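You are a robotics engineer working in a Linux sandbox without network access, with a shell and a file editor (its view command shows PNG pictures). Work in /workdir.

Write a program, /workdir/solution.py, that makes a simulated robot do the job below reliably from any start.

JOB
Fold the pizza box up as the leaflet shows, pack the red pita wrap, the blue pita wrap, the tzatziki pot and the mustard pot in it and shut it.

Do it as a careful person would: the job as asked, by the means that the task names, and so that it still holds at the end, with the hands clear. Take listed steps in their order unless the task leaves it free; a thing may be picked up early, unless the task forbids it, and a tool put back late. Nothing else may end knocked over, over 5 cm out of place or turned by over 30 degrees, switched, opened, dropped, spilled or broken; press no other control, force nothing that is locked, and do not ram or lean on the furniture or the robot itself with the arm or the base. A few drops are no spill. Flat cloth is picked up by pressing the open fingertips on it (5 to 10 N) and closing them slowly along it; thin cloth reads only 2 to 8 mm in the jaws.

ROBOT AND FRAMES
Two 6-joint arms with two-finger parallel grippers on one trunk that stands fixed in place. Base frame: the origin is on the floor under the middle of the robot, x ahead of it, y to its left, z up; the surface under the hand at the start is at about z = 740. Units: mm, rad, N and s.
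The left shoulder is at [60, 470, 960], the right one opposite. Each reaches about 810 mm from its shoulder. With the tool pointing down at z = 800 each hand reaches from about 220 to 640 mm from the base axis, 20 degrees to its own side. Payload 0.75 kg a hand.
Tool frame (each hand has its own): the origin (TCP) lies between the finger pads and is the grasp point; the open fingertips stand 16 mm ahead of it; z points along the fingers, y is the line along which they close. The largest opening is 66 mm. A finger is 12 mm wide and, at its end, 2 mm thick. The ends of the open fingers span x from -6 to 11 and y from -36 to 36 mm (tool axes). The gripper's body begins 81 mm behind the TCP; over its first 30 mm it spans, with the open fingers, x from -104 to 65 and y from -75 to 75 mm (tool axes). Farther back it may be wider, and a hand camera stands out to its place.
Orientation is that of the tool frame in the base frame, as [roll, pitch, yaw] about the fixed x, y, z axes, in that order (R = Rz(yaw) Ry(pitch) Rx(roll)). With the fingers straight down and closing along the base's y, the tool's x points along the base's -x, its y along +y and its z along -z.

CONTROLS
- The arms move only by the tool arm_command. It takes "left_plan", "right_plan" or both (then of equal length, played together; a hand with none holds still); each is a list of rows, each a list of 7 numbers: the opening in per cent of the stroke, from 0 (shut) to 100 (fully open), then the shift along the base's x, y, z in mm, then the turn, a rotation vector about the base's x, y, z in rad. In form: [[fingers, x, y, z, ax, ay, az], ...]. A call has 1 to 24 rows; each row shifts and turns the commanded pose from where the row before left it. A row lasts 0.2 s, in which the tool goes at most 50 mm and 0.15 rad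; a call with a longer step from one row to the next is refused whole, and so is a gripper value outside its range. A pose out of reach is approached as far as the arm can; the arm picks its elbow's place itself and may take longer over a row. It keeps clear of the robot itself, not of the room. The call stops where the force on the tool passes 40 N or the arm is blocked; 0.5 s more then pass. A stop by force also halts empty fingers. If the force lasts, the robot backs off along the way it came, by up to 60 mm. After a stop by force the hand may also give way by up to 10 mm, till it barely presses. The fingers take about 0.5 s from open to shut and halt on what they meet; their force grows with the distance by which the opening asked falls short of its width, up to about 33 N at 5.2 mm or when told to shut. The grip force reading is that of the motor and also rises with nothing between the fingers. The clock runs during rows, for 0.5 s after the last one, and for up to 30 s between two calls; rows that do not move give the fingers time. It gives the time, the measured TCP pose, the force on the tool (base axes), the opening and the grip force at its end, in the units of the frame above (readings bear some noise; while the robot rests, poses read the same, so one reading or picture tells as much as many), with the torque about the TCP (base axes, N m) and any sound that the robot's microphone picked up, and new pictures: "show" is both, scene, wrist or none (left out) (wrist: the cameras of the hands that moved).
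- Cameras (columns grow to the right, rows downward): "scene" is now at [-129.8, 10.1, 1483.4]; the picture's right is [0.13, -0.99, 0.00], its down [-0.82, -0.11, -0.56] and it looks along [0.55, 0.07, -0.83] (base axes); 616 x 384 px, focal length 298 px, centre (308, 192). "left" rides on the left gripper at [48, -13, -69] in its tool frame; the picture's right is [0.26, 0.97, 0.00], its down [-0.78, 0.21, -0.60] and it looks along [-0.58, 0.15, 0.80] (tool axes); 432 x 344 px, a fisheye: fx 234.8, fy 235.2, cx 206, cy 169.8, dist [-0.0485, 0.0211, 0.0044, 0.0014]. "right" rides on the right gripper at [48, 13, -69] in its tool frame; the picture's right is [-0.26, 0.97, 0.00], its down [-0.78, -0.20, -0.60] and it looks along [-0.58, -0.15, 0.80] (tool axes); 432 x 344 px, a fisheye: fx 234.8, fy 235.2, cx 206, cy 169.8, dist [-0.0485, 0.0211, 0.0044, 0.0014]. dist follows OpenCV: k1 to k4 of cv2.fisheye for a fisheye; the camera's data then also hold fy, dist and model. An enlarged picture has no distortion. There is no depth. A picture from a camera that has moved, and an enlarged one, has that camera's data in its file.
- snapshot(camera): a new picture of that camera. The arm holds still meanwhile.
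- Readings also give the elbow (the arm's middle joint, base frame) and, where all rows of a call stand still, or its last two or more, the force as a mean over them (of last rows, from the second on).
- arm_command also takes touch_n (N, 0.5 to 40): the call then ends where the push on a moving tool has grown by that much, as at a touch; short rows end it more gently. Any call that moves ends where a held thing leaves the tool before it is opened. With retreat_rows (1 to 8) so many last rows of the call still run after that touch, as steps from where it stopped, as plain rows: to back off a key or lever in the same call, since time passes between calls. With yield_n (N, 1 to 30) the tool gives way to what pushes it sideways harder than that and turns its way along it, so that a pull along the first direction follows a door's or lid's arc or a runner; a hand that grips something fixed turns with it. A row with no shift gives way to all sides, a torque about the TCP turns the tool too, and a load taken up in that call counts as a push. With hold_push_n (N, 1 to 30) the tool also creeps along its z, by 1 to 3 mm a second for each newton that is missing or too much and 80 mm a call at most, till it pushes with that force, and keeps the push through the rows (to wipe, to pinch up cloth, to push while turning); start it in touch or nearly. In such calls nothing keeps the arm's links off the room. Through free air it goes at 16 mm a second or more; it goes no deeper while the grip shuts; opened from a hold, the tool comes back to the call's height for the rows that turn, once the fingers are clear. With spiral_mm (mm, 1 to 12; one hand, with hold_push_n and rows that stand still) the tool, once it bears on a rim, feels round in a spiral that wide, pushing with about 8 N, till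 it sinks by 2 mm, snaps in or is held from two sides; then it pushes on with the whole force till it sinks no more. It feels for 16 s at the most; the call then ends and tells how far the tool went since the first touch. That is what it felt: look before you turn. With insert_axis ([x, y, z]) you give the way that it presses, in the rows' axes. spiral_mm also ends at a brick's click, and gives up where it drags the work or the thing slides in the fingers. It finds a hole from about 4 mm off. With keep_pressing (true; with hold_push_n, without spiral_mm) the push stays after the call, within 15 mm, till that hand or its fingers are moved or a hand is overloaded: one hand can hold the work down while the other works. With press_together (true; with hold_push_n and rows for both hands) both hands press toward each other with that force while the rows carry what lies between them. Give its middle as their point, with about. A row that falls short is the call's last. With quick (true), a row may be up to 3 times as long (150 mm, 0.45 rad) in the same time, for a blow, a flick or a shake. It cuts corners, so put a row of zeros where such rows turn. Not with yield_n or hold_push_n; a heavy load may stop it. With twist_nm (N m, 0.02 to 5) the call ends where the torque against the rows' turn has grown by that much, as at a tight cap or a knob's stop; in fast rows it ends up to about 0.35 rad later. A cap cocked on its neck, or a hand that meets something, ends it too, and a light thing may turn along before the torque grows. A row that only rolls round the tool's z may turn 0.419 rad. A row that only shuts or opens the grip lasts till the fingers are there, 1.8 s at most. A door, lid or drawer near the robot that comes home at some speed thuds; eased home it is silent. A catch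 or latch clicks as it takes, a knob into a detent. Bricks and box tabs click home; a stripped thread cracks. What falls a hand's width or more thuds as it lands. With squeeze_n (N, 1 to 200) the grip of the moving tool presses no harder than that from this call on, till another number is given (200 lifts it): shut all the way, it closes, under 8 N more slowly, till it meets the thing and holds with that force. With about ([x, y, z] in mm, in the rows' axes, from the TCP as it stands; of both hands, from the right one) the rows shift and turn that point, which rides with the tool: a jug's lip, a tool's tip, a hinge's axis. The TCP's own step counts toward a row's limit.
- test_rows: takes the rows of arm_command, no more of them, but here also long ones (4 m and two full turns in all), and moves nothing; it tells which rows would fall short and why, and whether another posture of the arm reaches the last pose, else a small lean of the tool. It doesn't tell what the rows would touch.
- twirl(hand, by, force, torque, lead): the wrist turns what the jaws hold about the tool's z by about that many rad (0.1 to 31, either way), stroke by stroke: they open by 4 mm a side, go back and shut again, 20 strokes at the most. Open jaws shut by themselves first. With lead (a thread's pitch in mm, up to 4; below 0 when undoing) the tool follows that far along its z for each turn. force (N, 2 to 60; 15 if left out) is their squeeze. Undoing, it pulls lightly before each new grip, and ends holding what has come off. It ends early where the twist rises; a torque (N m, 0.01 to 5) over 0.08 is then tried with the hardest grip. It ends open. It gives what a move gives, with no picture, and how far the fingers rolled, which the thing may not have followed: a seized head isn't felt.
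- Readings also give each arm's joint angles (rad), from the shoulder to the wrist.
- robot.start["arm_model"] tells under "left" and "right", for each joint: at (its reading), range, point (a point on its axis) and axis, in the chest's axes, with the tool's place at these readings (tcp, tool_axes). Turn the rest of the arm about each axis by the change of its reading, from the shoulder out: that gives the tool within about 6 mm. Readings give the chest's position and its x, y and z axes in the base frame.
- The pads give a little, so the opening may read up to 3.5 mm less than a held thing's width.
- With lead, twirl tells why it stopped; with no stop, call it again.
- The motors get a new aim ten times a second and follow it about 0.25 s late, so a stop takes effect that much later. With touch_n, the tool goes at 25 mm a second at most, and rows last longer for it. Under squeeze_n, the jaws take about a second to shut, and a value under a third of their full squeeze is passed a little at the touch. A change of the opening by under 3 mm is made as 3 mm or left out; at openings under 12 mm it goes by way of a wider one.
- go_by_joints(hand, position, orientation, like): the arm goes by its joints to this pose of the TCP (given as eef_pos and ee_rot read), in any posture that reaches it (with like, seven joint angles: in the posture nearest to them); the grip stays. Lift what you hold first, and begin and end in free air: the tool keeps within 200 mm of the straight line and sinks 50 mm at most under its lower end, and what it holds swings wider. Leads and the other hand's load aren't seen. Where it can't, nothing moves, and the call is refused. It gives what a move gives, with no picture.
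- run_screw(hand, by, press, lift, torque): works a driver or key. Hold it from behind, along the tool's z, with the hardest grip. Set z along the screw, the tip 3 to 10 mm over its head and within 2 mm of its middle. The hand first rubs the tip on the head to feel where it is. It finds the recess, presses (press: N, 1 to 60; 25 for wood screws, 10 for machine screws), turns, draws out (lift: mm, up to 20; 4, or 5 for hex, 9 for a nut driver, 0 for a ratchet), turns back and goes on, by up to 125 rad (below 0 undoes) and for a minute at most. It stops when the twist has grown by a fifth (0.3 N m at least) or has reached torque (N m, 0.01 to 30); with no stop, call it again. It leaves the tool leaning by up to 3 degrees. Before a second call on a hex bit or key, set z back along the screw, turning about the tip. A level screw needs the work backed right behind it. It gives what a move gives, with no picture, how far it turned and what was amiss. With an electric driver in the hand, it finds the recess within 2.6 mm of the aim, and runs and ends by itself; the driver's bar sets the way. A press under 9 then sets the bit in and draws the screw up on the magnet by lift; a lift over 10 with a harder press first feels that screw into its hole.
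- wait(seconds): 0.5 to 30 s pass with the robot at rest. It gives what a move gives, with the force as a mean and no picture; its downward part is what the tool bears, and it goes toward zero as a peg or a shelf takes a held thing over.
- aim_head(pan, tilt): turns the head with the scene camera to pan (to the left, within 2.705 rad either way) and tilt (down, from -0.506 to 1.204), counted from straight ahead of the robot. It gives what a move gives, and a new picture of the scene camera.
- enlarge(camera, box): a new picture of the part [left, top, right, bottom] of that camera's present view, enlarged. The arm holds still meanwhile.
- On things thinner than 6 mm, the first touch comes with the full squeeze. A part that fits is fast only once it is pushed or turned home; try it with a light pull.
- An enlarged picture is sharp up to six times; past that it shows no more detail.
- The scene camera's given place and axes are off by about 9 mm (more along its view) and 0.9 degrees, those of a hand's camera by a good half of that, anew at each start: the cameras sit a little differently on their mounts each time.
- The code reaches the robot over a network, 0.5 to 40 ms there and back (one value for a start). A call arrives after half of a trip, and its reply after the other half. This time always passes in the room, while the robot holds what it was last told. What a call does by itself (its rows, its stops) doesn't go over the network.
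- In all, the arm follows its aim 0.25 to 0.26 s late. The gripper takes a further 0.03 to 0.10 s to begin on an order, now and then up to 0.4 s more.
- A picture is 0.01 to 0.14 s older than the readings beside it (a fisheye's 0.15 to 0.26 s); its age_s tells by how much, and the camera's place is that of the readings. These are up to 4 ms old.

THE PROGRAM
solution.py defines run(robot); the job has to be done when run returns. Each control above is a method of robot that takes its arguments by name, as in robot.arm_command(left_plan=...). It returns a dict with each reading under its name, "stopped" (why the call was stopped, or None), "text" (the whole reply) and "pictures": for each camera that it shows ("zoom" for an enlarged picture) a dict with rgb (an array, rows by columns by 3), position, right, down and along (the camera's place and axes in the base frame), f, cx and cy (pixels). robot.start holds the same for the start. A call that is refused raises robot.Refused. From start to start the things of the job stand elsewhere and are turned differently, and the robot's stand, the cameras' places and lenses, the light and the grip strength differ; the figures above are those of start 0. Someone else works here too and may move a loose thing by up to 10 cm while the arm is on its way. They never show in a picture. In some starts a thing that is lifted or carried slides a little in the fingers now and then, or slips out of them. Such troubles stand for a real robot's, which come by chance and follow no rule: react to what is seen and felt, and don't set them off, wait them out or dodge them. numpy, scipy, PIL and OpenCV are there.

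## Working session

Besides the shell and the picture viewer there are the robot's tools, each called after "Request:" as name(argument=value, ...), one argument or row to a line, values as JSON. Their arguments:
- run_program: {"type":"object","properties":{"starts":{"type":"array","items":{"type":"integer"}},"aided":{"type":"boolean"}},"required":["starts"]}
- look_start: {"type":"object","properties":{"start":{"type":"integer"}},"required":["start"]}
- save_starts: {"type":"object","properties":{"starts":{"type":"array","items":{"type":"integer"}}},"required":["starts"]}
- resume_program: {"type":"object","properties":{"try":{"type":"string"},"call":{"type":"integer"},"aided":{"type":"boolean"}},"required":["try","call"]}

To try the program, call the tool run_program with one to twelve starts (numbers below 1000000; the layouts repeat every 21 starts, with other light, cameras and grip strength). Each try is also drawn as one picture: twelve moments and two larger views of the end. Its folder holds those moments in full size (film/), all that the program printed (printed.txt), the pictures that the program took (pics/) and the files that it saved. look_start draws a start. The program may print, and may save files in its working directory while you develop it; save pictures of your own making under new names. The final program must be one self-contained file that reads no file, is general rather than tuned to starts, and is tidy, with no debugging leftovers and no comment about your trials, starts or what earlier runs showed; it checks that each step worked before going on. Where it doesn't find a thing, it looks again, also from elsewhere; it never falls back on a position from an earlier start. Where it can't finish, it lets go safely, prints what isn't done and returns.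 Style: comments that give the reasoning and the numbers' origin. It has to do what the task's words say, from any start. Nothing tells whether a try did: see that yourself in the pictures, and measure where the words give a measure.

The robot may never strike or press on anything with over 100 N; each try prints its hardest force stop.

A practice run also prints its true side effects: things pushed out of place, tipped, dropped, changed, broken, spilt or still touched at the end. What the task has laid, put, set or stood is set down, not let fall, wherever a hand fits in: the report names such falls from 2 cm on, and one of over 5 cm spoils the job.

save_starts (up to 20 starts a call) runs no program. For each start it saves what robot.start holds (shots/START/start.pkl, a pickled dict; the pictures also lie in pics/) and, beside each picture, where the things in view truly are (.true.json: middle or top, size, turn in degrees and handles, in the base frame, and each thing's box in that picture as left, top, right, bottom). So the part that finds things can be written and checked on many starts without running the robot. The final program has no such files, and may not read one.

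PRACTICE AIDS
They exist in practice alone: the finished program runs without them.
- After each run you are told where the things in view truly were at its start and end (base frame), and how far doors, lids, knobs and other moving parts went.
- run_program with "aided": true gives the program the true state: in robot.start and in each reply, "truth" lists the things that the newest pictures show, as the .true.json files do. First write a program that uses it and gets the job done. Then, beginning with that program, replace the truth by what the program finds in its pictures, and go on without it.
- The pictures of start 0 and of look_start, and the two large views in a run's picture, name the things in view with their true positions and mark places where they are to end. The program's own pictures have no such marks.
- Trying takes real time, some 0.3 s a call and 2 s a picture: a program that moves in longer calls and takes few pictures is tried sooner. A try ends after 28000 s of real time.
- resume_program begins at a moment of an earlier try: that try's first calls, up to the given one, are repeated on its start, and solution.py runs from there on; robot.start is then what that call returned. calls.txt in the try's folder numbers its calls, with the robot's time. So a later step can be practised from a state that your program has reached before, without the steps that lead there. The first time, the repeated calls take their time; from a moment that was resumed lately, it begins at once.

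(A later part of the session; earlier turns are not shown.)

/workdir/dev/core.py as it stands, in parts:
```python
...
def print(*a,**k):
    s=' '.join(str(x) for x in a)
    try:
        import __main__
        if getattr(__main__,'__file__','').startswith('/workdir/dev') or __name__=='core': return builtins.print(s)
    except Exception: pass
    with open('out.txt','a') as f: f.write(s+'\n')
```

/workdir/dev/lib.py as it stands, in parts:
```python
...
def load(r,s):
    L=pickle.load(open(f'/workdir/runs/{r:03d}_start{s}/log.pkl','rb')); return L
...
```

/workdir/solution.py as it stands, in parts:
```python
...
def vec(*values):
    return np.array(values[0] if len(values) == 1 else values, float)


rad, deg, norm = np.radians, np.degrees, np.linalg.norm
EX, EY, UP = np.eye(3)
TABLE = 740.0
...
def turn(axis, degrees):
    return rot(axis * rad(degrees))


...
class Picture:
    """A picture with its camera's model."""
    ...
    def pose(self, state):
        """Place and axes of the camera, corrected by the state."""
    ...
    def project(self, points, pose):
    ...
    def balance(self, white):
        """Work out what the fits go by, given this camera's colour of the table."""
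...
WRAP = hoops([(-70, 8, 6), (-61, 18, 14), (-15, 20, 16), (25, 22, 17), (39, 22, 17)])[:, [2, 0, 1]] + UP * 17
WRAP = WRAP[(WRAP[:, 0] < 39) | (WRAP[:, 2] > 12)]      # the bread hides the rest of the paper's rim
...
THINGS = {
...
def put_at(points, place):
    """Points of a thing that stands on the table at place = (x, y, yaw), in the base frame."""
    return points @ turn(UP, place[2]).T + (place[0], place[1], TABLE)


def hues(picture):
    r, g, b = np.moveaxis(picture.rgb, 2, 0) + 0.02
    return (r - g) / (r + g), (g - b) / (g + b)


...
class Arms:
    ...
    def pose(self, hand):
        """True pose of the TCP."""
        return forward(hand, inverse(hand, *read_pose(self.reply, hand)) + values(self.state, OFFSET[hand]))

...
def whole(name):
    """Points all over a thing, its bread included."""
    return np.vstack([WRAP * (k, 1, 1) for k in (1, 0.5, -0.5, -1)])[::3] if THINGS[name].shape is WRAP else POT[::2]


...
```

View /workdir/v/a.png

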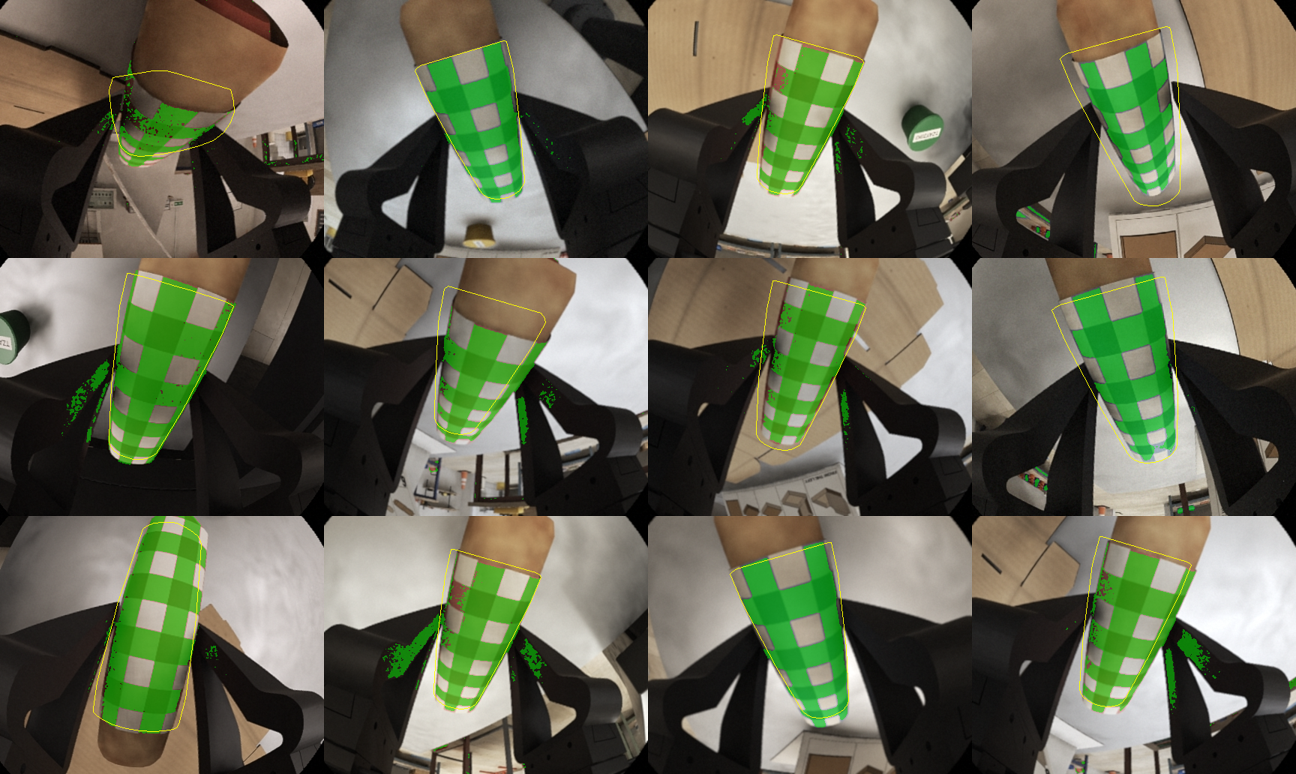

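```bash
cd /workdir; cat > /tmp/t5.py <<'EOF'
import sys, pickle, time; sys.path.insert(0,'/workdir')
from solution import *
from multiprocessing import Pool
D = pickle.load(open(f'/workdir/dev/slip{sys.argv[1]}.pkl','rb'))
def fit2(picture, state, name, points, p, R):
    mask = THINGS[name].colour(*1.4 * vec(hues(picture))) & (picture.rgb.max(2) > 0.1)
    mask = cv2.morphologyEx(np.uint8(cv2.blur(np.float32(mask), (5, 5)) > 0.5), cv2.MORPH_OPEN, np.ones((9, 9)))
    count, labels = cv2.connectedComponents(cv2.dilate(mask, np.ones((9, 9))))
    v, u = np.nonzero(mask * (labels == np.bincount(labels[mask > 0]).argmax()))
    seen = np.c_[u, v]; pose = picture.pose(state)
    a = rad(np.arange(0, 360, 10)); ways = vec(np.cos(a), np.sin(a))
    reach = (seen @ ways).max(0)
    def misfit(slip):
        uv = picture.project((points @ turn(EY, slip[0]).T + slip[1:]) @ R.T + p, pose)
        uv = np.clip(uv, 0, picture.size - 1)
        return np.r_[(uv @ ways).max(0) - reach, slip[1] * W, slip[2] * W]
    from scipy.optimize import least_squares
    r = min((least_squares(misfit, vec(s, 0, 0, 4), loss='soft_l1', f_scale=3, diff_step=None) for s in (-60, -30, 0, 30, 60)), key=lambda r: r.cost)
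    return r.x, r.cost
W = float(sys.argv[2])
def one(i):
    d = D[i]; P = Picture(d['hand'], d['data'], d['reply']).balance(d['white'])
    local = (put_at(WRAP, d['place'])-d['dp'])@d['dR']; t1=time.time()
    slip, cost = fit2(P, d['state'], d['name'], local, d['p'], d['R'])
    mv = lambda x: x @ turn(EY, slip[0]).T + slip[1:]
    c = mv((vec(*d['place'][:2], TABLE+17) - d['dp']) @ d['dR']); true = (vec(d['t']['centre']) - d['p']) @ d['R']
    full = (put_at(whole(d['name']), d['place'])-d['dp'])@d['dR']
    return d['s'], d['n'], slip, c, true, d['t']['tilt'], (mv(full) @ d['R'].T + d['p'])[:,2].min() - d['t']['foot_top_z'][0], cost, time.time()-t1, d['grip'], d['name']
with Pool(2) as P: out = P.map(one, range(len(D)))
for o in out:
    if abs(o[2][0])>7 or o[2][3]>7 or o[4][2]>8 or (o[5] or 0)>5 or abs(o[3][2]-o[4][2])>6: print(*o[:6], f'low err {o[6]:.0f} cost {o[7]:.0f}')
for nm in ('red','blue'):
    O=[o for o in out if nm in o[10]]
    E = np.array([o[3]-o[4] for o in O]); print(nm, 'err', E.mean(0), E.std(0), 'swing', np.percentile([o[2][0] for o in O],[2,10,50,90,98]), 'low', np.percentile([o[6] for o in O],[2,10,50,90,98]), 'time', np.mean([o[8] for o in O]))
first = {}
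Df = []
for o in out:
    b = first.setdefault((o[0], o[9]), o)
    if b is not o: Df.append([o[2][0]-b[2][0], (o[3][2]-b[3][2])-(o[4][2]-b[4][2])])
print('differential swing, z err', np.percentile(Df,[0,5,50,95,100],axis=0).T)
EOF
python3 /tmp/t5.py 89 0.5
```

```text
106 111 [-10.4 -43.   14.7  40.5] [-44.2  14.5  44.7] [-3.1 -2.5  9.7] 12 low err 10 cost 276
106 152 [-13.8  -3.   -1.   12.5] [-3.9 -1.2 16.3] [4.2 2.9 2.6] 1 low err -24 cost 75
106 154 [-14.3  -3.3  -1.1  13. ] [-4.3 -1.3 16.8] [3.4 1.2 4. ] 0 low err -24 cost 69
106 156 [-14.1  -2.4  -1.2  12.4] [-3.4 -1.4 16.3] [4.8 2.2 3. ] 1 low err -24 cost 73
106 173 [-13.3  -3.4  -1.3  11.8] [-3.6 -1.2 15.9] [4.7 2.8 2.9] 0 low err -23 cost 80
106 175 [-13.7  -3.9  -1.4  12.6] [-4.1 -1.2 16.7] [3.9 1.8 3.5] 0 low err -24 cost 77
106 177 [-13.4  -2.7  -1.6  12.5] [-2.9 -1.5 16.5] [5.6 3.1 2.7] 0 low err -24 cost 78
106 194 [-15.6  -3.8  -2.   14.7] [-5.  -2.2 18.5] [4.2 2.7 1.5] 0 low err -30 cost 75
106 196 [-16.   -3.7  -1.9  14.7] [-4.9 -2.1 18.5] [4.  1.8 2.4] 0 low err -29 cost 77
106 198 [-15.8  -3.2  -2.6  15. ] [-4.5 -2.8 18.8] [5.3 2.5 2.3] 0 low err -30 cost 77
106 215 [-15.5  -3.1  -2.   14.5] [-5.1 -1.8 18.1] [4.6 2.7 2. ] 0 low err -28 cost 69
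106 217 [-15.6  -3.5  -1.8  14.4] [-5.6 -1.6 18. ] [3.6 1.3 2.6] 0 low err -28 cost 69
106 219 [-15.5  -2.5  -1.7  14.3] [-4.5 -1.5 17.9] [4.1 2.5 2.9] 0 low err -28 cost 73
106 236 [-15.3  -3.2  -1.4  15.7] [-5.5 -1.5 19.2] [3.5 2.8 3.6] 0 low err -28 cost 76
106 238 [-16.3  -4.2  -1.3  16.6] [-6.7 -1.4 20. ] [3.1 1.6 3.7] 0 low err -30 cost 79
106 240 [-15.4  -2.9  -2.   15.9] [-5.3 -2.2 19.4] [4.7 2.4 3.2] 1 low err -28 cost 73
106 257 [-13.5  -3.1  -1.1  12.3] [-3.4 -1.  16.3] [5.  2.7 2.8] 0 low err -24 cost 78
106 259 [-13.6  -3.8  -1.1  12.4] [-4.  -1.  16.5] [3.8 1.1 3.3] 0 low err -23 cost 74
106 261 [-13.7  -3.   -1.5  12.5] [-3.2 -1.4 16.6] [4.9 2.3 3.4] 0 low err -24 cost 86
106 278 [-16.   -3.3  -1.7  15.3] [-4.4 -1.9 19.1] [5.4 2.6 3.2] 0 low err -29 cost 94
106 280 [-16.1  -3.5  -1.5  15.2] [-4.6 -1.6 19.1] [3.7 1.4 3.2] 0 low err -29 cost 92
106 282 [-16.2  -2.6  -1.9  15.7] [-3.7 -2.1 19.5] [6.5 2.3 2.9] 0 low err -29 cost 90
114 110 [185.6 -27.8   5.5  10. ] [-29.4   5.5   6.1] [8.8 1.2 4.6] 0 low err -6 cost 327
114 126 [-17.4  -0.2   1.7  36.2] [-0.2  1.6 40.4] [ 1.8  3.1 25.4] 1 low err -28 cost 95
114 140 [-1.4 -4.   3.2  5.4] [-3.8  3.3  9.4] [12.8  3.4  2.6] 0 low err -7 cost 539
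114 142 [185.3 -28.1   6.1  10.8] [-28.7   6.2   6.8] [9.8 1.6 4.8] 0 low err -5 cost 350
114 158 [ -1.7 -13.1  -2.8  27. ] [-13.5  -2.3  31. ] [-4.5  2.8 18.4] 46 low err 4 cost 150
114 160 [ -7.1 -13.4  -3.   39.7] [-14.2  -2.5  43.7] [-2.1  2.8 21.6] 46 low err -10 cost 230
114 162 [-12.5 -13.3  -3.8  40. ] [-14.5  -3.3  43.8] [-5.1  2.6 22.8] 46 low err -15 cost 147
114 178 [186.  -28.3   5.4  11.1] [-28.8   5.4   7.2] [9.3 1.  5.1] 0 low err -6 cost 342
114 180 [-1.3 -4.6  2.7  5. ] [-4.6  2.7  9. ] [12.1  2.6  2.9] 0 low err -6 cost 554
114 194 [-9.8 -5.  -2.2 22.4] [-4.5 -2.2 26.6] [-1.8  3.6 18.7] 46 low err -4 cost 136
114 208 [192.1 -28.4   1.4   5.3] [-29.6   1.3   1.5] [10.8  2.6  2.6] 0 low err -9 cost 497
114 210 [184.3 -32.2   7.5  17.4] [-33.    7.5  13.4] [7.6 1.1 8.4] 1 low err -7 cost 359
114 212 [193.5 -28.3   1.9   9.8] [-29.6   1.8   6. ] [11.   3.4  7.3] 1 low err -9 cost 451
114 226 [-12.5   1.5   1.6  11.7] [-3.5  1.8 14.6] [-1.6  3.1  4. ] 0 low err -20 cost 95
114 228 [-12.7   0.6   1.2  16.9] [-4.4  1.4 19.9] [1.  3.2 6.9] 1 low err -22 cost 96
114 230 [-12.6   0.4   1.1  17.2] [-4.6  1.4 20.1] [-2.5  2.8  7.7] 1 low err -20 cost 103
114 244 [183.9 -33.6   6.7   8.8] [-33.9   6.6   4.8] [ 8.6  3.4 -0.8] 0 low err -9 cost 366
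114 246 [183.3 -33.2   6.2   8.8] [-33.5   6.1   4.8] [5.7 0.9 1.2] 0 low err -6 cost 352
114 248 [ -7.3 -10.4   6.9   9.3] [-10.9   6.8  13.2] [ 9.7  2.5 -0.1] 0 low err -17 cost 351
114 262 [-12.2  -3.1   1.6  11.1] [-4.1  1.5 15. ] [-1.4  2.4  4.7] 0 low err -20 cost 90
114 264 [-12.1  -2.9   1.8  11.4] [-3.9  1.7 15.3] [1.1 3.3 3.3] 0 low err -21 cost 87
114 266 [-12.2  -3.2   1.7  11.3] [-4.2  1.6 15.2] [-2.1  3.3  4.4] 0 low err -20 cost 91
114 280 [184.1 -32.5   5.8   9.3] [-32.8   5.8   5.3] [10.2  2.5  0.6] 0 low err -8 cost 357
114 282 [182.3 -33.    6.7  10.4] [-33.2   6.7   6.4] [6.8 1.5 2.7] 0 low err -6 cost 369
114 284 [184.4 -32.4   5.6   9.3] [-32.7   5.6   5.3] [10.4  3.1  0.8] 1 low err -7 cost 359
114 298 [-12.6   2.9   1.2   9.4] [ 3.7  1.1 13.7] [3.9 3.3 3.8] 0 low err -19 cost 122
114 300 [-12.3   3.2   1.1   9.7] [ 4.   1.  13.9] [6.1 3.  2.2] 0 low err -20 cost 108
114 302 [-12.5   2.8   1.1   9.7] [ 3.7  1.  13.9] [3.5 2.3 3.8] 0 low err -20 cost 116
114 318 [184.7 -29.9   5.4   7.3] [-30.2   5.4   3.3] [7.3 1.3 2.2] 1 low err -5 cost 340
114 334 [-14.9  -0.2   1.1  23.7] [ 0.5  1.4 28. ] [ 1.3  3.3 15.7] 0 low err -24 cost 98
114 336 [-14.9  -0.2   0.8  23.8] [ 0.5  1.1 28.1] [ 3.7  3.4 14.2] 0 low err -26 cost 95
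114 338 [-14.7  -0.1   1.2  23.5] [ 0.6  1.4 27.9] [ 1.4  3.1 15.3] 0 low err -24 cost 99
114 352 [191.2 -28.2   1.5   5.9] [-29.    1.4   2. ] [11.2  3.   3.1] 0 low err -9 cost 484
114 354 [183.8 -31.1   6.2  12.6] [-31.4   6.1   8.6] [8.3 1.2 4.1] 0 low err -6 cost 358
114 356 [190.7 -28.2   1.6   6.2] [-29.    1.6   2.3] [11.9  3.1  2.9] 0 low err -7 cost 455
114 370 [ -2.8 -10.4   2.3  11.9] [-9.8  2.3 16. ] [-3.2  3.5  5.2] 6 low err -4 cost 107
114 372 [ -2.1 -10.6   2.1  12.3] [-9.9  2.1 16.4] [-0.3  3.7  3.9] 6 low err -5 cost 183
114 374 [ -2.1 -10.8   2.3  11.8] [-10.1   2.3  15.8] [-3.7  3.5  5. ] 6 low err -4 cost 132
105 108 [ 9.3 -5.4  0.4 -2.8] [-5.1  0.4  1. ] [2.  8.8 5.7] 1 low err -6 cost 139
105 110 [15.8 -6.   0.8 -0.4] [-5.3  0.8  3.2] [ 1.1 -7.2  8.5] 8 low err -4 cost 176
105 112 [17.3 -4.9  0.3  0.6] [-4.2  0.3  4.2] [ 0.8 -9.6  8.5] 12 low err -0 cost 150
105 126 [-13.6  -0.4  -1.1   6.9] [-1.4 -1.1 10.8] [-1.4  4.7  1. ] 0 low err -20 cost 89
105 128 [-13.2  -0.6  -1.    7.3] [-1.5 -1.  11.2] [1.5 4.  1.6] 0 low err -19 cost 85
105 130 [-12.9  -0.5  -1.7   7.1] [-1.5 -1.7 11. ] [0.8 4.  1.1] 1 low err -19 cost 86
105 144 [189.1 -26.5  -0.4   3.2] [-25.1  -0.3  -1.1] [-1.1  9.3  3.6] 0 low err -1 cost 477
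105 146 [188.9 -26.4   0.5   4.3] [-24.9   0.7   0. ] [-1.2  7.9  4. ] 0 low err -2 cost 438
105 148 [187.8 -26.9   0.8   3.6] [-25.4   1.   -0.6] [-1.3  9.4  3.3] 0 low err 0 cost 296
105 162 [-11.2   5.7  -0.2   6.8] [ 4.5 -0.8 10.6] [5.2 3.8 2.2] 0 low err -16 cost 81
105 164 [-11.3   5.5  -0.2   7. ] [ 4.2 -0.7 10.9] [5.3 4.3 2.2] 0 low err -16 cost 76
105 166 [-11.2   5.7  -0.7   6.9] [ 4.5 -1.3 10.8] [4.3 3.7 2.7] 0 low err -17 cost 81
105 180 [187.7 -18.5   0.6   3.3] [-23.3   0.9  -0. ] [1.1 9.  3.8] 0 low err -1 cost 309
105 182 [187.7 -18.1   0.9   4.3] [-22.8   1.2   0.9] [0.4 7.7 3.3] 0 low err -2 cost 383
105 198 [-11.7   3.6  -0.9   7.8] [ 2.8 -0.9 11.8] [3.7 4.1 2.8] 0 low err -17 cost 86
105 200 [-11.6   3.6  -0.7   8.1] [ 2.8 -0.7 12. ] [4.7 4.  3.8] 0 low err -17 cost 86
105 202 [-11.7   3.4  -1.3   8.2] [ 2.6 -1.3 12.1] [3.1 4.1 3.3] 0 low err -18 cost 84
105 218 [187.7 -22.4   1.3   4. ] [-23.5   1.1   0.1] [0.5 8.1 2.8] 0 low err -2 cost 454
105 220 [188.1 -23.4   0.4   2.4] [-24.6   0.2  -1.5] [0.4 9.5 3.3] 0 low err -1 cost 476
105 234 [-13.3   0.2  -1.4   7.9] [-0.6 -1.5 11.8] [1.5 3.7 0.9] 0 low err -21 cost 90
105 236 [-13.5   0.2  -1.4   8.2] [-0.6 -1.5 12.1] [1.9 3.7 1.6] 0 low err -21 cost 91
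105 238 [-13.7   0.1  -1.6   8.1] [-0.7 -1.7 12.1] [1.5 4.  1. ] 1 low err -21 cost 95
105 252 [188.3 -21.4   0.9   1. ] [-23.5   0.8  -2.7] [1.3 9.3 1.3] 0 low err -2 cost 511
105 254 [186.8 -21.1   1.3   4. ] [-23.1   1.2   0.2] [1.1 7.1 2.1] 0 low err -2 cost 439
105 256 [187.7 -21.3   2.1   2.2] [-23.4   2.   -1.6] [ 1.5 10.2  2. ] 0 low err -1 cost 444
105 270 [-12.7   3.7  -1.4   9.9] [ 3.9 -1.2 14.1] [5.  4.4 3. ] 0 low err -20 cost 96
105 272 [-12.9   3.9  -1.4   9.9] [ 4.  -1.3 14. ] [5.2 4.2 3.3] 0 low err -20 cost 95
105 274 [-12.2   3.6  -1.8   9.6] [ 3.8 -1.7 13.8] [5.2 3.9 3.3] 0 low err -19 cost 92
105 288 [-7.1 -1.7  4.4  4.6] [1.2 4.7 9. ] [-0.1  9.2  3.5] 0 low err -10 cost 335
105 290 [188.1 -21.5   1.3   4.8] [-25.4   1.5   1.3] [-1.6  7.5  3.5] 0 low err -2 cost 466
105 292 [189.  -22.1   0.    2.5] [-26.1   0.3  -0.9] [-1.1  9.7  4. ] 0 low err -1 cost 535
105 306 [-13.5   0.7  -1.9  10.4] [-0.3 -1.8 14.3] [1.7 4.2 3.1] 0 low err -21 cost 85
105 308 [-13.6   0.9  -1.8  10.7] [-0.1 -1.6 14.6] [2.9 4.  3.3] 0 low err -22 cost 89
105 310 [-13.6   0.9  -1.8  10.3] [-0.1 -1.6 14.2] [1.7 3.4 2.6] 0 low err -22 cost 85
105 342 [-13.7  -1.6  -1.5  10.7] [-2.5 -1.6 14.6] [-0.   3.9  2.6] 0 low err -23 cost 93
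105 344 [-13.7  -1.8  -1.1  11.1] [-2.6 -1.3 15. ] [0.6 3.8 3.2] 0 low err -23 cost 92
105 346 [-13.7  -1.7  -1.5  11. ] [-2.6 -1.7 14.9] [0.6 3.7 2.6] 1 low err -22 cost 93
105 360 [189.1 -22.5   0.3   3.8] [-27.3   0.6   0.5] [-1.5  9.4  3.9] 0 low err -3 cost 469
105 362 [188.8 -22.3   0.6   4.7] [-27.    0.9   1.3] [-3.   7.7  4.4] 0 low err -3 cost 496
105 364 [188.6 -22.2   0.6   3.4] [-26.9   0.9   0.1] [-2.1  9.4  4.3] 0 low err -1 cost 489
105 378 [-13.7   1.9  -1.3  10.4] [ 0.9 -1.4 14.3] [2.9 3.9 3. ] 0 low err -22 cost 106
105 380 [-13.6   1.8  -1.6  10.5] [ 0.8 -1.7 14.4] [3.5 4.3 3.4] 0 low err -22 cost 99
105 382 [-13.5   1.9  -1.8  10.4] [ 0.9 -1.9 14.3] [2.6 3.3 2.6] 0 low err -22 cost 104
108 110 [  1.1 -23.    4.4   7.9] [-25.6   4.3  12.6] [-6.   1.3  2.3] 0 low err -5 cost 231
108 112 [  2.7 -21.5   4.7   6.1] [-24.    4.6  10.9] [-5.2  2.4  3.6] 0 low err -4 cost 206
108 126 [-8.2  2.4  0.2  4.3] [2.6 0.3 8.4] [2.8 0.4 1. ] 0 low err -13 cost 104
108 128 [-7.6  2.1  1.   5.1] [2.3 1.  9.2] [-0.4  1.4  0.5] 0 low err -12 cost 102
108 130 [-7.6  1.5  0.7  5.7] [1.8 0.8 9.7] [-1.8  2.1  0.7] 0 low err -12 cost 106
108 144 [186.3 -29.6   5.9   1.8] [-30.7   6.1  -2.2] [-0.6  1.5 -0.3] 0 low err -3 cost 355
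108 146 [-4.3 -6.1  5.9  5.5] [-5.8  6.2  9.5] [-1.6  1.3  3.4] 0 low err -8 cost 282
108 148 [188.9 -29.6   5.5   5.2] [-30.8   5.7   1.3] [-1.4  1.7  4.3] 1 low err -3 cost 339
108 162 [-9.4 -0.4  0.9  6.5] [-1.5  1.  10.4] [-4.1  2.1  0.3] 0 low err -15 cost 82
108 164 [-9.2  0.1  1.2  6.2] [-0.9  1.2 10.1] [-3.3  2.3  0.2] 1 low err -15 cost 86
108 166 [-9.1 -0.7  1.   6.3] [-1.7  1.1 10.2] [-4.6  1.7  0.2] 0 low err -15 cost 79
108 180 [184.5 -28.4   6.3   2.5] [-28.5   6.6  -1.5] [0.4 1.4 0.5] 0 low err -2 cost 351
108 182 [-6.9 -1.9  5.7  1.4] [-2.6  6.1  5.4] [-0.1  0.4 -1.4] 1 low err -10 cost 283
108 198 [-8.8  2.1  1.3  8. ] [ 1.4  1.4 12. ] [-2.2  3.   3. ] 0 low err -15 cost 86
108 200 [-8.8  2.4  1.   8. ] [ 1.8  1.1 11.9] [-1.3  2.2  3. ] 1 low err -15 cost 80
108 202 [-8.6  2.1  0.9  7.8] [ 1.4  1.  11.7] [-1.6  2.3  2.1] 1 low err -14 cost 75
108 216 [184.6 -30.3   6.3   3.5] [-30.8   6.7  -0.5] [ 0.2  1.1 -0.7] 0 low err -3 cost 382
108 218 [-8.1 -4.5  6.1  3.5] [-4.9  6.6  7.5] [-0.7  0.9 -0.7] 1 low err -14 cost 338
108 220 [-7.2 -4.6  6.7  2.4] [-5.   7.1  6.4] [-0.3  1.7  0.1] 0 low err -11 cost 351
108 234 [-11.1   3.    0.6  11.4] [ 1.6  0.6 15.3] [-1.3  2.7  3.3] 0 low err -20 cost 85
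108 236 [-11.1   3.3   0.5  11.5] [ 2.   0.5 15.3] [-1.   1.6  3.1] 0 low err -21 cost 79
108 238 [-11.    2.6   0.3  11.7] [ 1.3  0.3 15.5] [-1.9  2.8  3.5] 0 low err -20 cost 80
108 252 [186.4 -27.2   5.8   4.4] [-27.5   5.4   0.4] [1.4 1.  6.1] 0 low err 1 cost 338
108 254 [-7.8 -1.3  6.9 16.3] [-2.   6.6 20.2] [ 1.9  0.9 12.1] 0 low err -13 cost 316
108 256 [187.  -28.2   5.8  16.1] [-28.6   5.5  12.1] [ 1.8  1.6 12.9] 0 low err -4 cost 349
108 270 [-13.9  -0.3   1.2  27.2] [-1.2  1.  31.1] [-3.2  2.6 16.6] 1 low err -24 cost 93
108 272 [-14.6   0.7   0.8  29. ] [-0.3  0.7 32.9] [-1.6  1.7 17.1] 0 low err -27 cost 96
108 274 [-14.8  -0.2   0.8  28.6] [-1.2  0.6 32.5] [-3.2  2.  16.7] 1 low err -26 cost 88
108 288 [184.1 -26.    6.5   4.1] [-28.2   6.6   0.3] [1.4 1.5 0.3] 1 low err -2 cost 386
108 290 [-9.8 -3.   7.1  4.7] [-1.8  7.3  9. ] [ 1.   0.9 -0.8] 1 low err -16 cost 319
108 292 [-9.3 -3.   7.4  3.2] [-1.8  7.5  7.4] [1.9 1.4 0.8] 1 low err -12 cost 391
108 306 [-11.1   0.6   0.6  10.6] [ 1.1  0.6 14.8] [-1.4  1.8  4. ] 0 low err -19 cost 84
108 308 [-11.    0.7   0.5  11. ] [ 1.2  0.5 15.2] [-1.8  2.   3.8] 1 low err -20 cost 82
108 310 [-11.    0.1   0.4  10.7] [ 0.6  0.4 14.8] [-2.1  2.8  4. ] 1 low err -19 cost 85
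108 324 [187.  -29.    6.3   3.6] [-28.4   6.1  -0.5] [1.2 0.3 2. ] 0 low err -2 cost 375
108 326 [-6.7 -0.9  6.4  8.3] [-2.5  6.1 12.1] [0.8 0.5 4.7] 0 low err -12 cost 276
108 328 [-6.  -1.2  7.4  7.5] [-2.7  7.2 11.3] [0.4 1.6 6.3] 0 low err -8 cost 324
108 342 [-9.7  0.2  1.   6.9] [-0.9  0.9 10.8] [-3.   2.3  0.7] 0 low err -17 cost 73
108 344 [-9.4  0.6  1.   7.2] [-0.6  0.9 11.1] [-3.1  2.3  0.8] 0 low err -16 cost 68
108 346 [-9.6  0.4  0.8  6.8] [-0.7  0.7 10.7] [-3.   2.2  0.6] 0 low err -16 cost 74
108 360 [184.4 -26.9   6.1   4.5] [-28.    6.1   0.6] [2.  1.3 1.4] 0 low err -3 cost 378
108 362 [-9.3 -1.8  7.4  5.6] [-1.7  7.4  9.6] [ 1.   1.2 -0. ] 0 low err -15 cost 317
108 364 [183.7 -26.8   6.8   4.8] [-27.8   6.8   0.9] [1.9 1.6 0.6] 0 low err -2 cost 384
108 378 [-11.4   0.9   0.3   9.7] [ 0.6  0.5 13.7] [-2.2  2.1  1.4] 0 low err -21 cost 82
108 380 [-13.3   1.2   0.1  16.9] [ 0.7  0.3 20.9] [-1.3  1.4  6.8] 0 low err -24 cost 93
108 382 [-13.    0.1   0.1  16.8] [-0.4  0.3 20.8] [-2.   2.6  7.2] 0 low err -24 cost 96
red err [-21.2   0.5   2.1] [14.1  5.9  6. ] swing [ -9.6  -7.2 183.8 188.9 191.7] low [-15.6 -10.5  -5.   -1.2   0.7] time 0.07317220348201386
blue err [-2.6 -3.2 11.8] [4.6 1.9 3.3] swing [-16.2 -15.5 -12.8  -7.6  -2.1] low [-29.7 -28.1 -20.5 -12.1  -2.4] time 0.07164392263992973
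differential swing, z err [[-194.2 -193.2   -0.1  184.7  196.1]
 [ -10.3   -4.3    0.4    8.6   13.8]]
```

```bash
cd /workdir; wc -l src/*.py; cat src/b_wares.py
```

```text
   210 src/a_geometry.py
   249 src/b_vision.py
   131 src/b_wares.py
   183 src/c_arms.py
   123 src/d_watch.py
   212 src/e_bench.py
   249 src/f_carry.py
   600 src/g_fold.py
    33 src/h_run.py
     8 src/x_collect.py
    74 src/z_debug.py
  2072 total


# ------------------------------------------------------------------------------ wraps and pots

def hoops(sizes):
    """Points round a thing: for each (height, half width, half height), an ellipse about z."""
    a = np.linspace(0, 2 * np.pi, 24, endpoint=False)
    return np.vstack([np.c_[u * np.cos(a), v * np.sin(a), h + 0 * a] for h, u, v in sizes])


# The coloured part of each kind of thing, about the middle of its underside. A wrap is
# 136 x 44 x 34 and lies along x, where 28 mm of bread stick out of its paper; a pot tapers
# from its lid, 55 across and 32 high.
WRAP = hoops([(-70, 8, 6), (-61, 18, 14), (-15, 20, 16), (25, 22, 17), (39, 22, 17)])[:, [2, 0, 1]] + UP * 17
WRAP = WRAP[(WRAP[:, 0] < 39) | (WRAP[:, 2] > 12)]      # the bread hides the rest of the paper's rim
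POT_LID = hoops([(28, 27.5, 27.5), (32, 27.5, 27.5)])
POT = np.vstack([hoops([(0, 20, 20)]), POT_LID])
BREAD = vec([(x, y, 25) for x in (48, 56) for y in (-6, 6)])

# Each thing's shape, the squeeze that it bears (bread keeps a dent from 7 N on, and the pots are
# thin-walled), and a test of its colour on how much red outweighs green and green blue.
Thing = namedtuple('Thing', 'shape squeeze colour')
THINGS = {
    'red pita wrap': Thing(WRAP, 4, lambda rg, gb: (rg > 0.19) & (gb < 0.1)),
    'blue pita wrap': Thing(WRAP, 4, lambda rg, gb: (rg + gb < -0.085) & (gb < -0.03)),
    'tzatziki pot': Thing(POT, 6, lambda rg, gb: (rg < -0.035) & (gb > 0.045)),
    'mustard pot': Thing(POT, 6, lambda rg, gb: (gb - rg > 0.085) & (rg > -0.02) & (rg < 0.5 * gb))}


def put_at(points, place):
    """Points of a thing that stands on the table at place = (x, y, yaw), in the base frame."""
    return points @ turn(UP, place[2]).T + (place[0], place[1], TABLE)


def hues(picture):
    r, g, b = np.moveaxis(picture.rgb, 2, 0) + 0.02
    return (r - g) / (r + g), (g - b) / (g + b)


def spot_thing(picture, state, name):
    """Rough (x, y) of the largest patch of a thing's colour on the table, or None."""
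    coloured = THINGS[name].colour(*hues(picture)) & (picture.rgb.max(2) > 0.12)
    patch = table_map(picture, coloured.astype(np.float32), state, 24) > 0.5
    x, y = (MAP_CORNER + MAP_STEP * np.dstack(np.indices(patch.shape))).transpose(2, 0, 1)
    patch &= (x > 170) & (x < 790) & (y > -620) & (y < 690)     # as far as the hands reach
    # The closing joins the squares of a wrap's paper.
    count, labels = cv2.connectedComponents(cv2.morphologyEx(patch.astype(np.uint8), cv2.MORPH_CLOSE, np.ones((5, 5))))
    areas = np.bincount(labels[patch], minlength=count + 1) * MAP_STEP ** 2
    if areas.max() < 400:
        return None
    largest = labels == areas.argmax()
    return vec(x[largest].mean(), y[largest].mean())


def colour_probe(picture, state, name):
    """A function that gives, for the pixels that a set of points covers, which have a thing's colour."""
    # So close to it, paler shades of its colour may count too.
    mask = THINGS[name].colour(*1.4 * vec(hues(picture))) & (picture.rgb.max(2) > 0.1)
    coloured, pose = cv2.blur(np.float32(mask), (3, 3)), picture.pose(state)

    def covered(points):
        hull = cv2.convexHull(np.float32(picture.project(points, pose)))
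        return coloured[filled([hull[:, 0]], picture.size) > 0]

    return covered


def best_cover(covered, parts, guess):
    """The three numbers near a guess at which parts(numbers) cover most of the colour and least
    else, and how well they do. Over half of a wrap's paper is coloured."""
    def cost(numbers):
        return sum((0.35 - covered(part)).sum() for part in parts(numbers))

    for reach in (15, 4):
        options = {'initial_simplex': guess + reach * np.eye(4, 3), 'xatol': 0.3, 'fatol': 9}
        guess = minimize(cost, guess, method='Nelder-Mead', options=options).x
    return guess, -cost(guess)


def fit_thing(picture, state, name, near, yaws):
    """Place of a thing that stands about at near, turned about as one of yaws. Also gives the share
    of it that has its colour."""
    wrap, covered, gb = THINGS[name].shape is WRAP, colour_probe(picture, state, name), 1.4 * hues(picture)[1]

    def parts(place):
        # A pot's side may lie in deep shade, so its lid counts once more.
        return [put_at(part, place) for part in ([WRAP] if wrap else [POT, POT_LID])]

    def merit(found):
        # Of the two ways round that a wrap may lie, the right one has brown bread at its end.
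        bread = sample(gb, picture.project(put_at(BREAD, found[0]), picture.pose(state)))
        return found[1] * (1 + np.clip(bread, 0, 0.2).mean())

    best, _ = max((best_cover(covered, parts, vec(*near, yaw)) for yaw in (yaws if wrap else [0])), key=merit)
    inside = covered(parts(best)[0])
    return best, inside.sum() / max(len(inside), 1)


def slipped(points, slip):
    """Points of a held thing in tool axes after a slip: a swing about the jaws' closing line in
    degrees, then a shift across the pads and one along the fingers."""
    return points @ turn(EY, slip[0]).T + (slip[1], 0, slip[2])


def fit_slip(picture, state, name, points, p, R):
    """How a wrap has slipped in a hand at the pose p, R since it lay at these points in its axes."""
    covered = colour_probe(picture, state, name)
    return max((best_cover(covered, lambda slip: [slipped(points, slip) @ R.T + p], vec(swing, 0, 4))
                for swing in range(-75, 76, 25)), key=lambda found: found[1])[0]


def to_cells(points):
    """Column and row in the table's map."""
    return ((points[:, :2] - MAP_CORNER) / MAP_STEP)[:, ::-1]


def distances(mask):
    """For each cell of a map, how many mm it lies inside the mask."""
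    return cv2.distanceTransform(np.pad(mask.astype(np.uint8), 1), cv2.DIST_L2, 5)[1:-1, 1:-1] * MAP_STEP


def least(table, name, place):
    """The least value of a map under a thing."""
    return sample(table, to_cells(put_at(whole(name), place))).min()


def table_top(picture, state):
    """Map of the table, which stands square to the robot: the bounds of what is neither coloured nor dark."""
    bare = (np.abs(sum(hues(picture))) < 0.06) & (picture.rgb.mean(2) > 0.3)
    bare = cv2.morphologyEx(table_map(picture, bare.astype(np.uint8), state), cv2.MORPH_OPEN, np.ones((15, 15)))
    return cv2.rectangle(bare, cv2.boundingRect(bare), 1, cv2.FILLED)
```

```bash
cd /workdir; cat src/f_carry.py
```

```text
# ------------------------------------------------------------------------------ carrying

# The gripper's body, its camera bracket and the wrist as boxes in tool axes: low and high corners.
HAND_BOXES = vec([(-30, -75, -100), (-112, -25, -138), (-32, -32, -230)],
                 [(30, 75, -60), (65, 25, -66), (32, 32, -100)])


def hand_clearance(aim, points):
    """About how near the hand, with its two wedge-shaped fingers, comes to any of the points."""
    local = (points - aim.p) @ aim.R
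    body = np.maximum(HAND_BOXES[0] - local[:, None], local[:, None] - HAND_BOXES[1]).max(2).min(1)
    x, y, back = np.abs(local[:, 0] - 2), np.abs(local[:, 1]) - aim.gap / 2, 16 - local[:, 2]
    fingers = np.max([x - 5 - 0.3 * back, -y, y - 2 - 0.39 * back, -back, back - 76], 0)
    return max(np.minimum(body, fingers).min(initial=50), 0)


def whole(name):
    """Points all over a thing, its bread included."""
    return np.vstack([WRAP * (k, 1, 1) for k in (1, 0.5, -0.5, -1)])[::3] if THINGS[name].shape is WRAP else POT[::2]


# Where each thing goes in the box, as (X, Y, yaw): on the side that its hand reaches best, with
# 25 mm to the walls for the fingers and, later, for the wings and the flap.
SPOTS = {'red pita wrap': (53, 0, 90), 'blue pita wrap': (-53, -2, 90),
         'tzatziki pot': (0, 40, 0), 'mustard pot': (2, -54, 0)}


CARRYING_HEIGHT = 62     # of the TCP: low, so that a thing that slips out falls little

# A way to carry a thing: the hand, its lean, and the heading of its jaws at either end.
Grip = namedtuple('Grip', 'score hand lean taking putting')


def opening(roll):
    """Rolled jaws open less, so that the lower finger need not go below the table."""
    return 56 if roll else STROKE


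def grip_at(place, heading, lean, gap, rise=0):
    """The aim for a thing at a place. The hand leans by (tilt, roll): about the line along which
    the jaws close, and about the thing's length. The lower fingertip stays off the table."""
    R = turn(UP, heading) @ turn(EY, lean[1]) @ tool((1, 0), (0, 1), lean[0])
    back = max(4, (16 * -R[2, 2] + 30 * abs(R[2, 1]) - 15.5) / -R[2, 2])
    return Aim(vec(*place[:2], TABLE + 17 + rise) - back * R[:, 2], R, gap)


class Carrier(Bench):
    """Finds the wraps and pots and carries them."""

    def __init__(self, robot):
        super().__init__(robot)
        self.places = {}        # (x, y, yaw) of each thing

    def find(self, name, overview):
        """Find a thing in a picture of the whole table, or else from elsewhere, and look at it closely."""
        for picture in chain([overview], self.watch.other_views()):
            near = spot_thing(picture, self.state, name)
            if near is not None:
                close = self.watch.enlarged([(*near, TABLE + 20)], 110) if picture.camera == 'scene' else picture
                place, share = fit_thing(close, self.state, name, near, range(15, 360, 45))
                note(self.arms, ' find', name, place, f'{share:.2f}', truth_of(name, place))  #D
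                if share > 0.25:
                    self.places[name] = place
                    return
        raise Setback(f'the {name} is not to be seen')

    def obstacles(self, but):
        points = [face[1][face[1][:, 2] > TABLE + 5] for face in faces(self.state, UP).values()]
        return np.vstack(points + [put_at(whole(name), place) for name, place in self.places.items() if name != but])

    def plan_grip(self, name, start, target):
        """How best to take a thing at one place and set it down at another: the hand as upright as
        the arm allows, with room all round. None if there is no way."""
        wrap, obstacles = THINGS[name].shape is WRAP, self.obstacles(name)

        def best(hand, lean, place, gap, least_room):
            options = []
            for heading in place[2] + (vec(90, 270) if wrap else np.arange(0, 360, 15)):
                aim = grip_at(place, heading, lean, gap)
                free = min(slack(hand, vec(*aim.p[:2], z), aim.R) for z in (aim.p[2], TABLE + 105))
                platform, leaflet = surroundings(aim.p, aim.R)
                room = hand_clearance(aim, obstacles) if free > 0.05 and platform > 0 else -1
                if room >= least_room:
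                    ease = 400 * min(free, 0.1) + 10 * min(free, 0.5) + 8 * min(room, 6) + min(room, 25)
                    options.append((ease + min(leaflet, 0), heading))
            return max(options, default=None)

        plans = []
        for hand, tilt, roll in product(SIDE, range(-45, 46, 5), range(-20, 21, 5) if wrap else [0]):
            take = best(hand, (tilt, roll), start, opening(roll), 0)
            put = take and best(hand, (tilt, roll), target, 48 if wrap else 58, 1.5)
            if put:
                plans.append(Grip(take[0] + put[0] - abs(tilt) - 8 * abs(roll), hand, (tilt, roll), take[1], put[1]))
        return max(plans, default=None)

    def take(self, name, target):
        """Pick a thing up in a grip that suits the target, and give that grip."""
        arms, wrap = self.arms, THINGS[name].shape is WRAP
        for _ in range(3):
            planned_for, grip = self.places[name], self.plan_grip(name, self.places[name], target)
            if grip is None:
                raise Setback(f'no hand can carry the {name} there')
            # From just above it, the hand's own camera tells best where it is now.
            hand, gap = grip.hand, opening(grip.lean[1])
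            hover = grip_at(planned_for, grip.taking, grip.lean, gap, 60)
            arms.cross({hand: hover}, 100, self.obstacles(name))
            arms.go(hand, hover, Aim(), Aim())
            picture = self.watch.from_hand(hand)
            picture.balance(table_white(picture, self.state, planned_for[:2], (100, 100)))
            place, share = fit_thing(picture, self.state, name, planned_for[:2], planned_for[2:])
            note(arms, ' wrist', name, hand, grip.lean, float(grip.score), place - planned_for, f'{share:.2f}', truth_of(name, place))  #D
            if share < 0.4:
                raise Setback(f'the {name} is not under the hand')
            self.places[name] = place
            twist = (place[2] - planned_for[2] + 90) % 180 - 90 if wrap else 0
            if norm(place[:2] - planned_for[:2]) < 18 and abs(twist) < 12:
                break
        else:
            raise Setback(f'the {name} does not stay where it was seen')
        down = grip_at(place, grip.taking + twist, grip.lean, gap)
        arms.descend({hand: down._replace(p=down.p + UP * 24)})
        arms.go(hand, down, step=6)
        arms.carried = name, hand, down
        arms.go(hand, *[Aim(gap=0)] * 9, squeeze_n=THINGS[name].squeeze)
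        arms.lift(hand, 25)
        self.check_grip(name, hand)
        return grip

    def check_grip(self, name, hand):
        """A wrap reads 39 mm in the jaws and a pot 49."""
        note(self.arms, ' grip', self.arms.gap(hand), self.arms.lag(hand))  #D
        if not 30 < self.arms.gap(hand) < 58:
            self.arms.carried = None
            raise Setback(f'the {name} is not in the hand')

    def carry(self, name, target, floor):
        """Carry a thing to target(), a place on the table (floor 0) or on the box's floor."""
        arms, planned_for = self.arms, target()
        grip = self.take(name, planned_for)
        hand = grip.hand
        arms.cross({hand: grip_at(planned_for, grip.putting, grip.lean, 0)}, CARRYING_HEIGHT, self.obstacles(name))
        self.check_grip(name, hand)
        if floor:
            self.watch.look()
        place = target()
        down = grip_at(place, grip.putting + place[2] - planned_for[2], grip.lean, 0, floor)
        arms.go(hand, down._replace(p=vec(*down.p[:2], arms.aim[hand].p[2])))
        arms.descend({hand: down._replace(p=down.p + UP * 40)})
        self.check_grip(name, hand)
        arms.carried = name, hand, down
        self.set_down()
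        self.places[name] = place
        arms.park(hand, height=85, obstacles=self.obstacles(None))

    def set_down(self):
        """Put what a hand holds down where it was last safe to, and open the jaws just clear of it."""
        (name, hand, down), arms = self.arms.carried, self.arms
        if norm((down.p - arms.aim[hand].p)[:2]) > 20:
            arms.cross({hand: down._replace(gap=0)}, CARRYING_HEIGHT, self.obstacles(name))
        arms.go(hand, down._replace(gap=0), step=8)
        arms.go(hand, *[Aim(gap=arms.gap(hand) + 9)] * 3, Aim(down.p + UP * 60), step=10, squeeze_n=200)
        arms.carried = None

    def recover(self):
        arms = self.arms
        if arms.carried and arms.gap(arms.carried[1]) > 25:
            self.set_down()
        arms.carried = None
        super().recover()

    def work_space(self, places):
        """Map of what the box sweeps on its way to the places, and of what the hands need there."""
        now, outlines = values(self.state, ('x', 'y', 'yaw')), []
        for share in np.linspace(0, 1, 8):
            pose = (1 - share) * now + share * vec(*places[0][:2], 0)
            outlines += [put_at(RIMS[name][0], pose) for name in PANELS]
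        for place in places:
            # The fingers pry from outside each edge, and the hand lies low before the front wall.
            for half, back, front in ((170, -415, 230), (55, 0, 340)):
                corners = vec((-half, back, 0), (half, back, 0), (half, front, 0), (-half, front, 0))
                outlines.append(put_at(corners, (*place[:2], 0)))
        return filled([to_cells(points) for points in outlines], MAP_SIZE)

    def bare_place(self, name, overview, free, onward=None):
        """The nearest bare table to which a thing can be carried, and from where it can go to the
        place onward; or None. free tells, as a map, how far it is to what has to stay clear."""
        others = filled([cv2.convexHull(to_cells(put_at(whole(other), place)).astype(np.float32))[:, 0]
                         for other, place in self.places.items() if other != name], MAP_SIZE)
        room = np.min([free - 25, distances(table_top(overview, self.state)) - 25, distances(1 - others) - 35], 0)
        x, y, _ = self.places[name]
        yaws = (0, 45, 90, 135) if THINGS[name].shape is WRAP else [0]
        targets = product(range(290, 590, 20), range(-500, 601, 15), yaws)
        targets = [t for t in sorted(targets, key=lambda t: np.hypot(t[0] - x, t[1] - y)) if least(room, name, t) > 0]
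        # The nearest places are tried closely, the rest of the table more loosely.
        return next((vec(t) for t in targets[:240:4] + targets[240::len(targets) // 60 + 1]
                     if self.plan_grip(name, self.places[name], t)
                     and (onward is None or self.plan_grip(name, t, onward))), None)

    def set_aside(self, name, target):
        if target is None:
            raise Setback(f'there is no room for the {name}')
        note(self.arms, 'aside', name, self.places[name], target)  #D
        self.carry(name, lambda: target, 0)

    def clear_way(self, places):
        """Move the things that lie where the box is to be worked on."""
        overview = self.watch.table()
        for name in THINGS:
            self.find(name, overview)
        free = distances(1 - self.work_space(places))
        for name in THINGS:
            if least(free, name, self.places[name]) < 12:
                self.set_aside(name, self.bare_place(name, overview, free))

    def spot_in_box(self, name):
        R, origin = box_frame(self.state)
        x, y, yaw = SPOTS[name]
        return vec(*(origin + R @ (x, y, 0))[:2], yaw + self.state['yaw'])

    def in_box(self, name):
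        R, origin = box_frame(self.state)
        return np.abs((vec(*self.places[name][:2], TABLE) - origin) @ R).max() < 80

    def settle_tray(self):
        """22 mm off its place, the box is at the end of the right arm's reach."""
        self.watch.look()
        if self.off_place(LID_PLACE) > 22:
            self.shift_tray(LID_PLACE)

    def pack(self, name):
        self.settle_tray()
        overview = self.watch.table()
        self.find(name, overview)
        if not self.in_box(name):
            spot = self.spot_in_box(name)
            if not self.plan_grip(name, self.places[name], spot):
                # Either it lies so awkwardly that it takes a second grip, or the box is too far off.
                halfway = self.bare_place(name, overview, distances(1 - self.work_space([LID_PLACE])), spot)
                if halfway is None and self.off_place(NEAR_PLACE) > 6:
                    self.shift_tray(NEAR_PLACE)
                else:
                    self.set_aside(name, halfway)
            self.carry(name, lambda: self.spot_in_box(name), CARD)
            self.watch.look()
            self.find(name, self.watch.table())
        if not self.in_box(name):
            raise Setback(f'the {name} is not in the box')
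```

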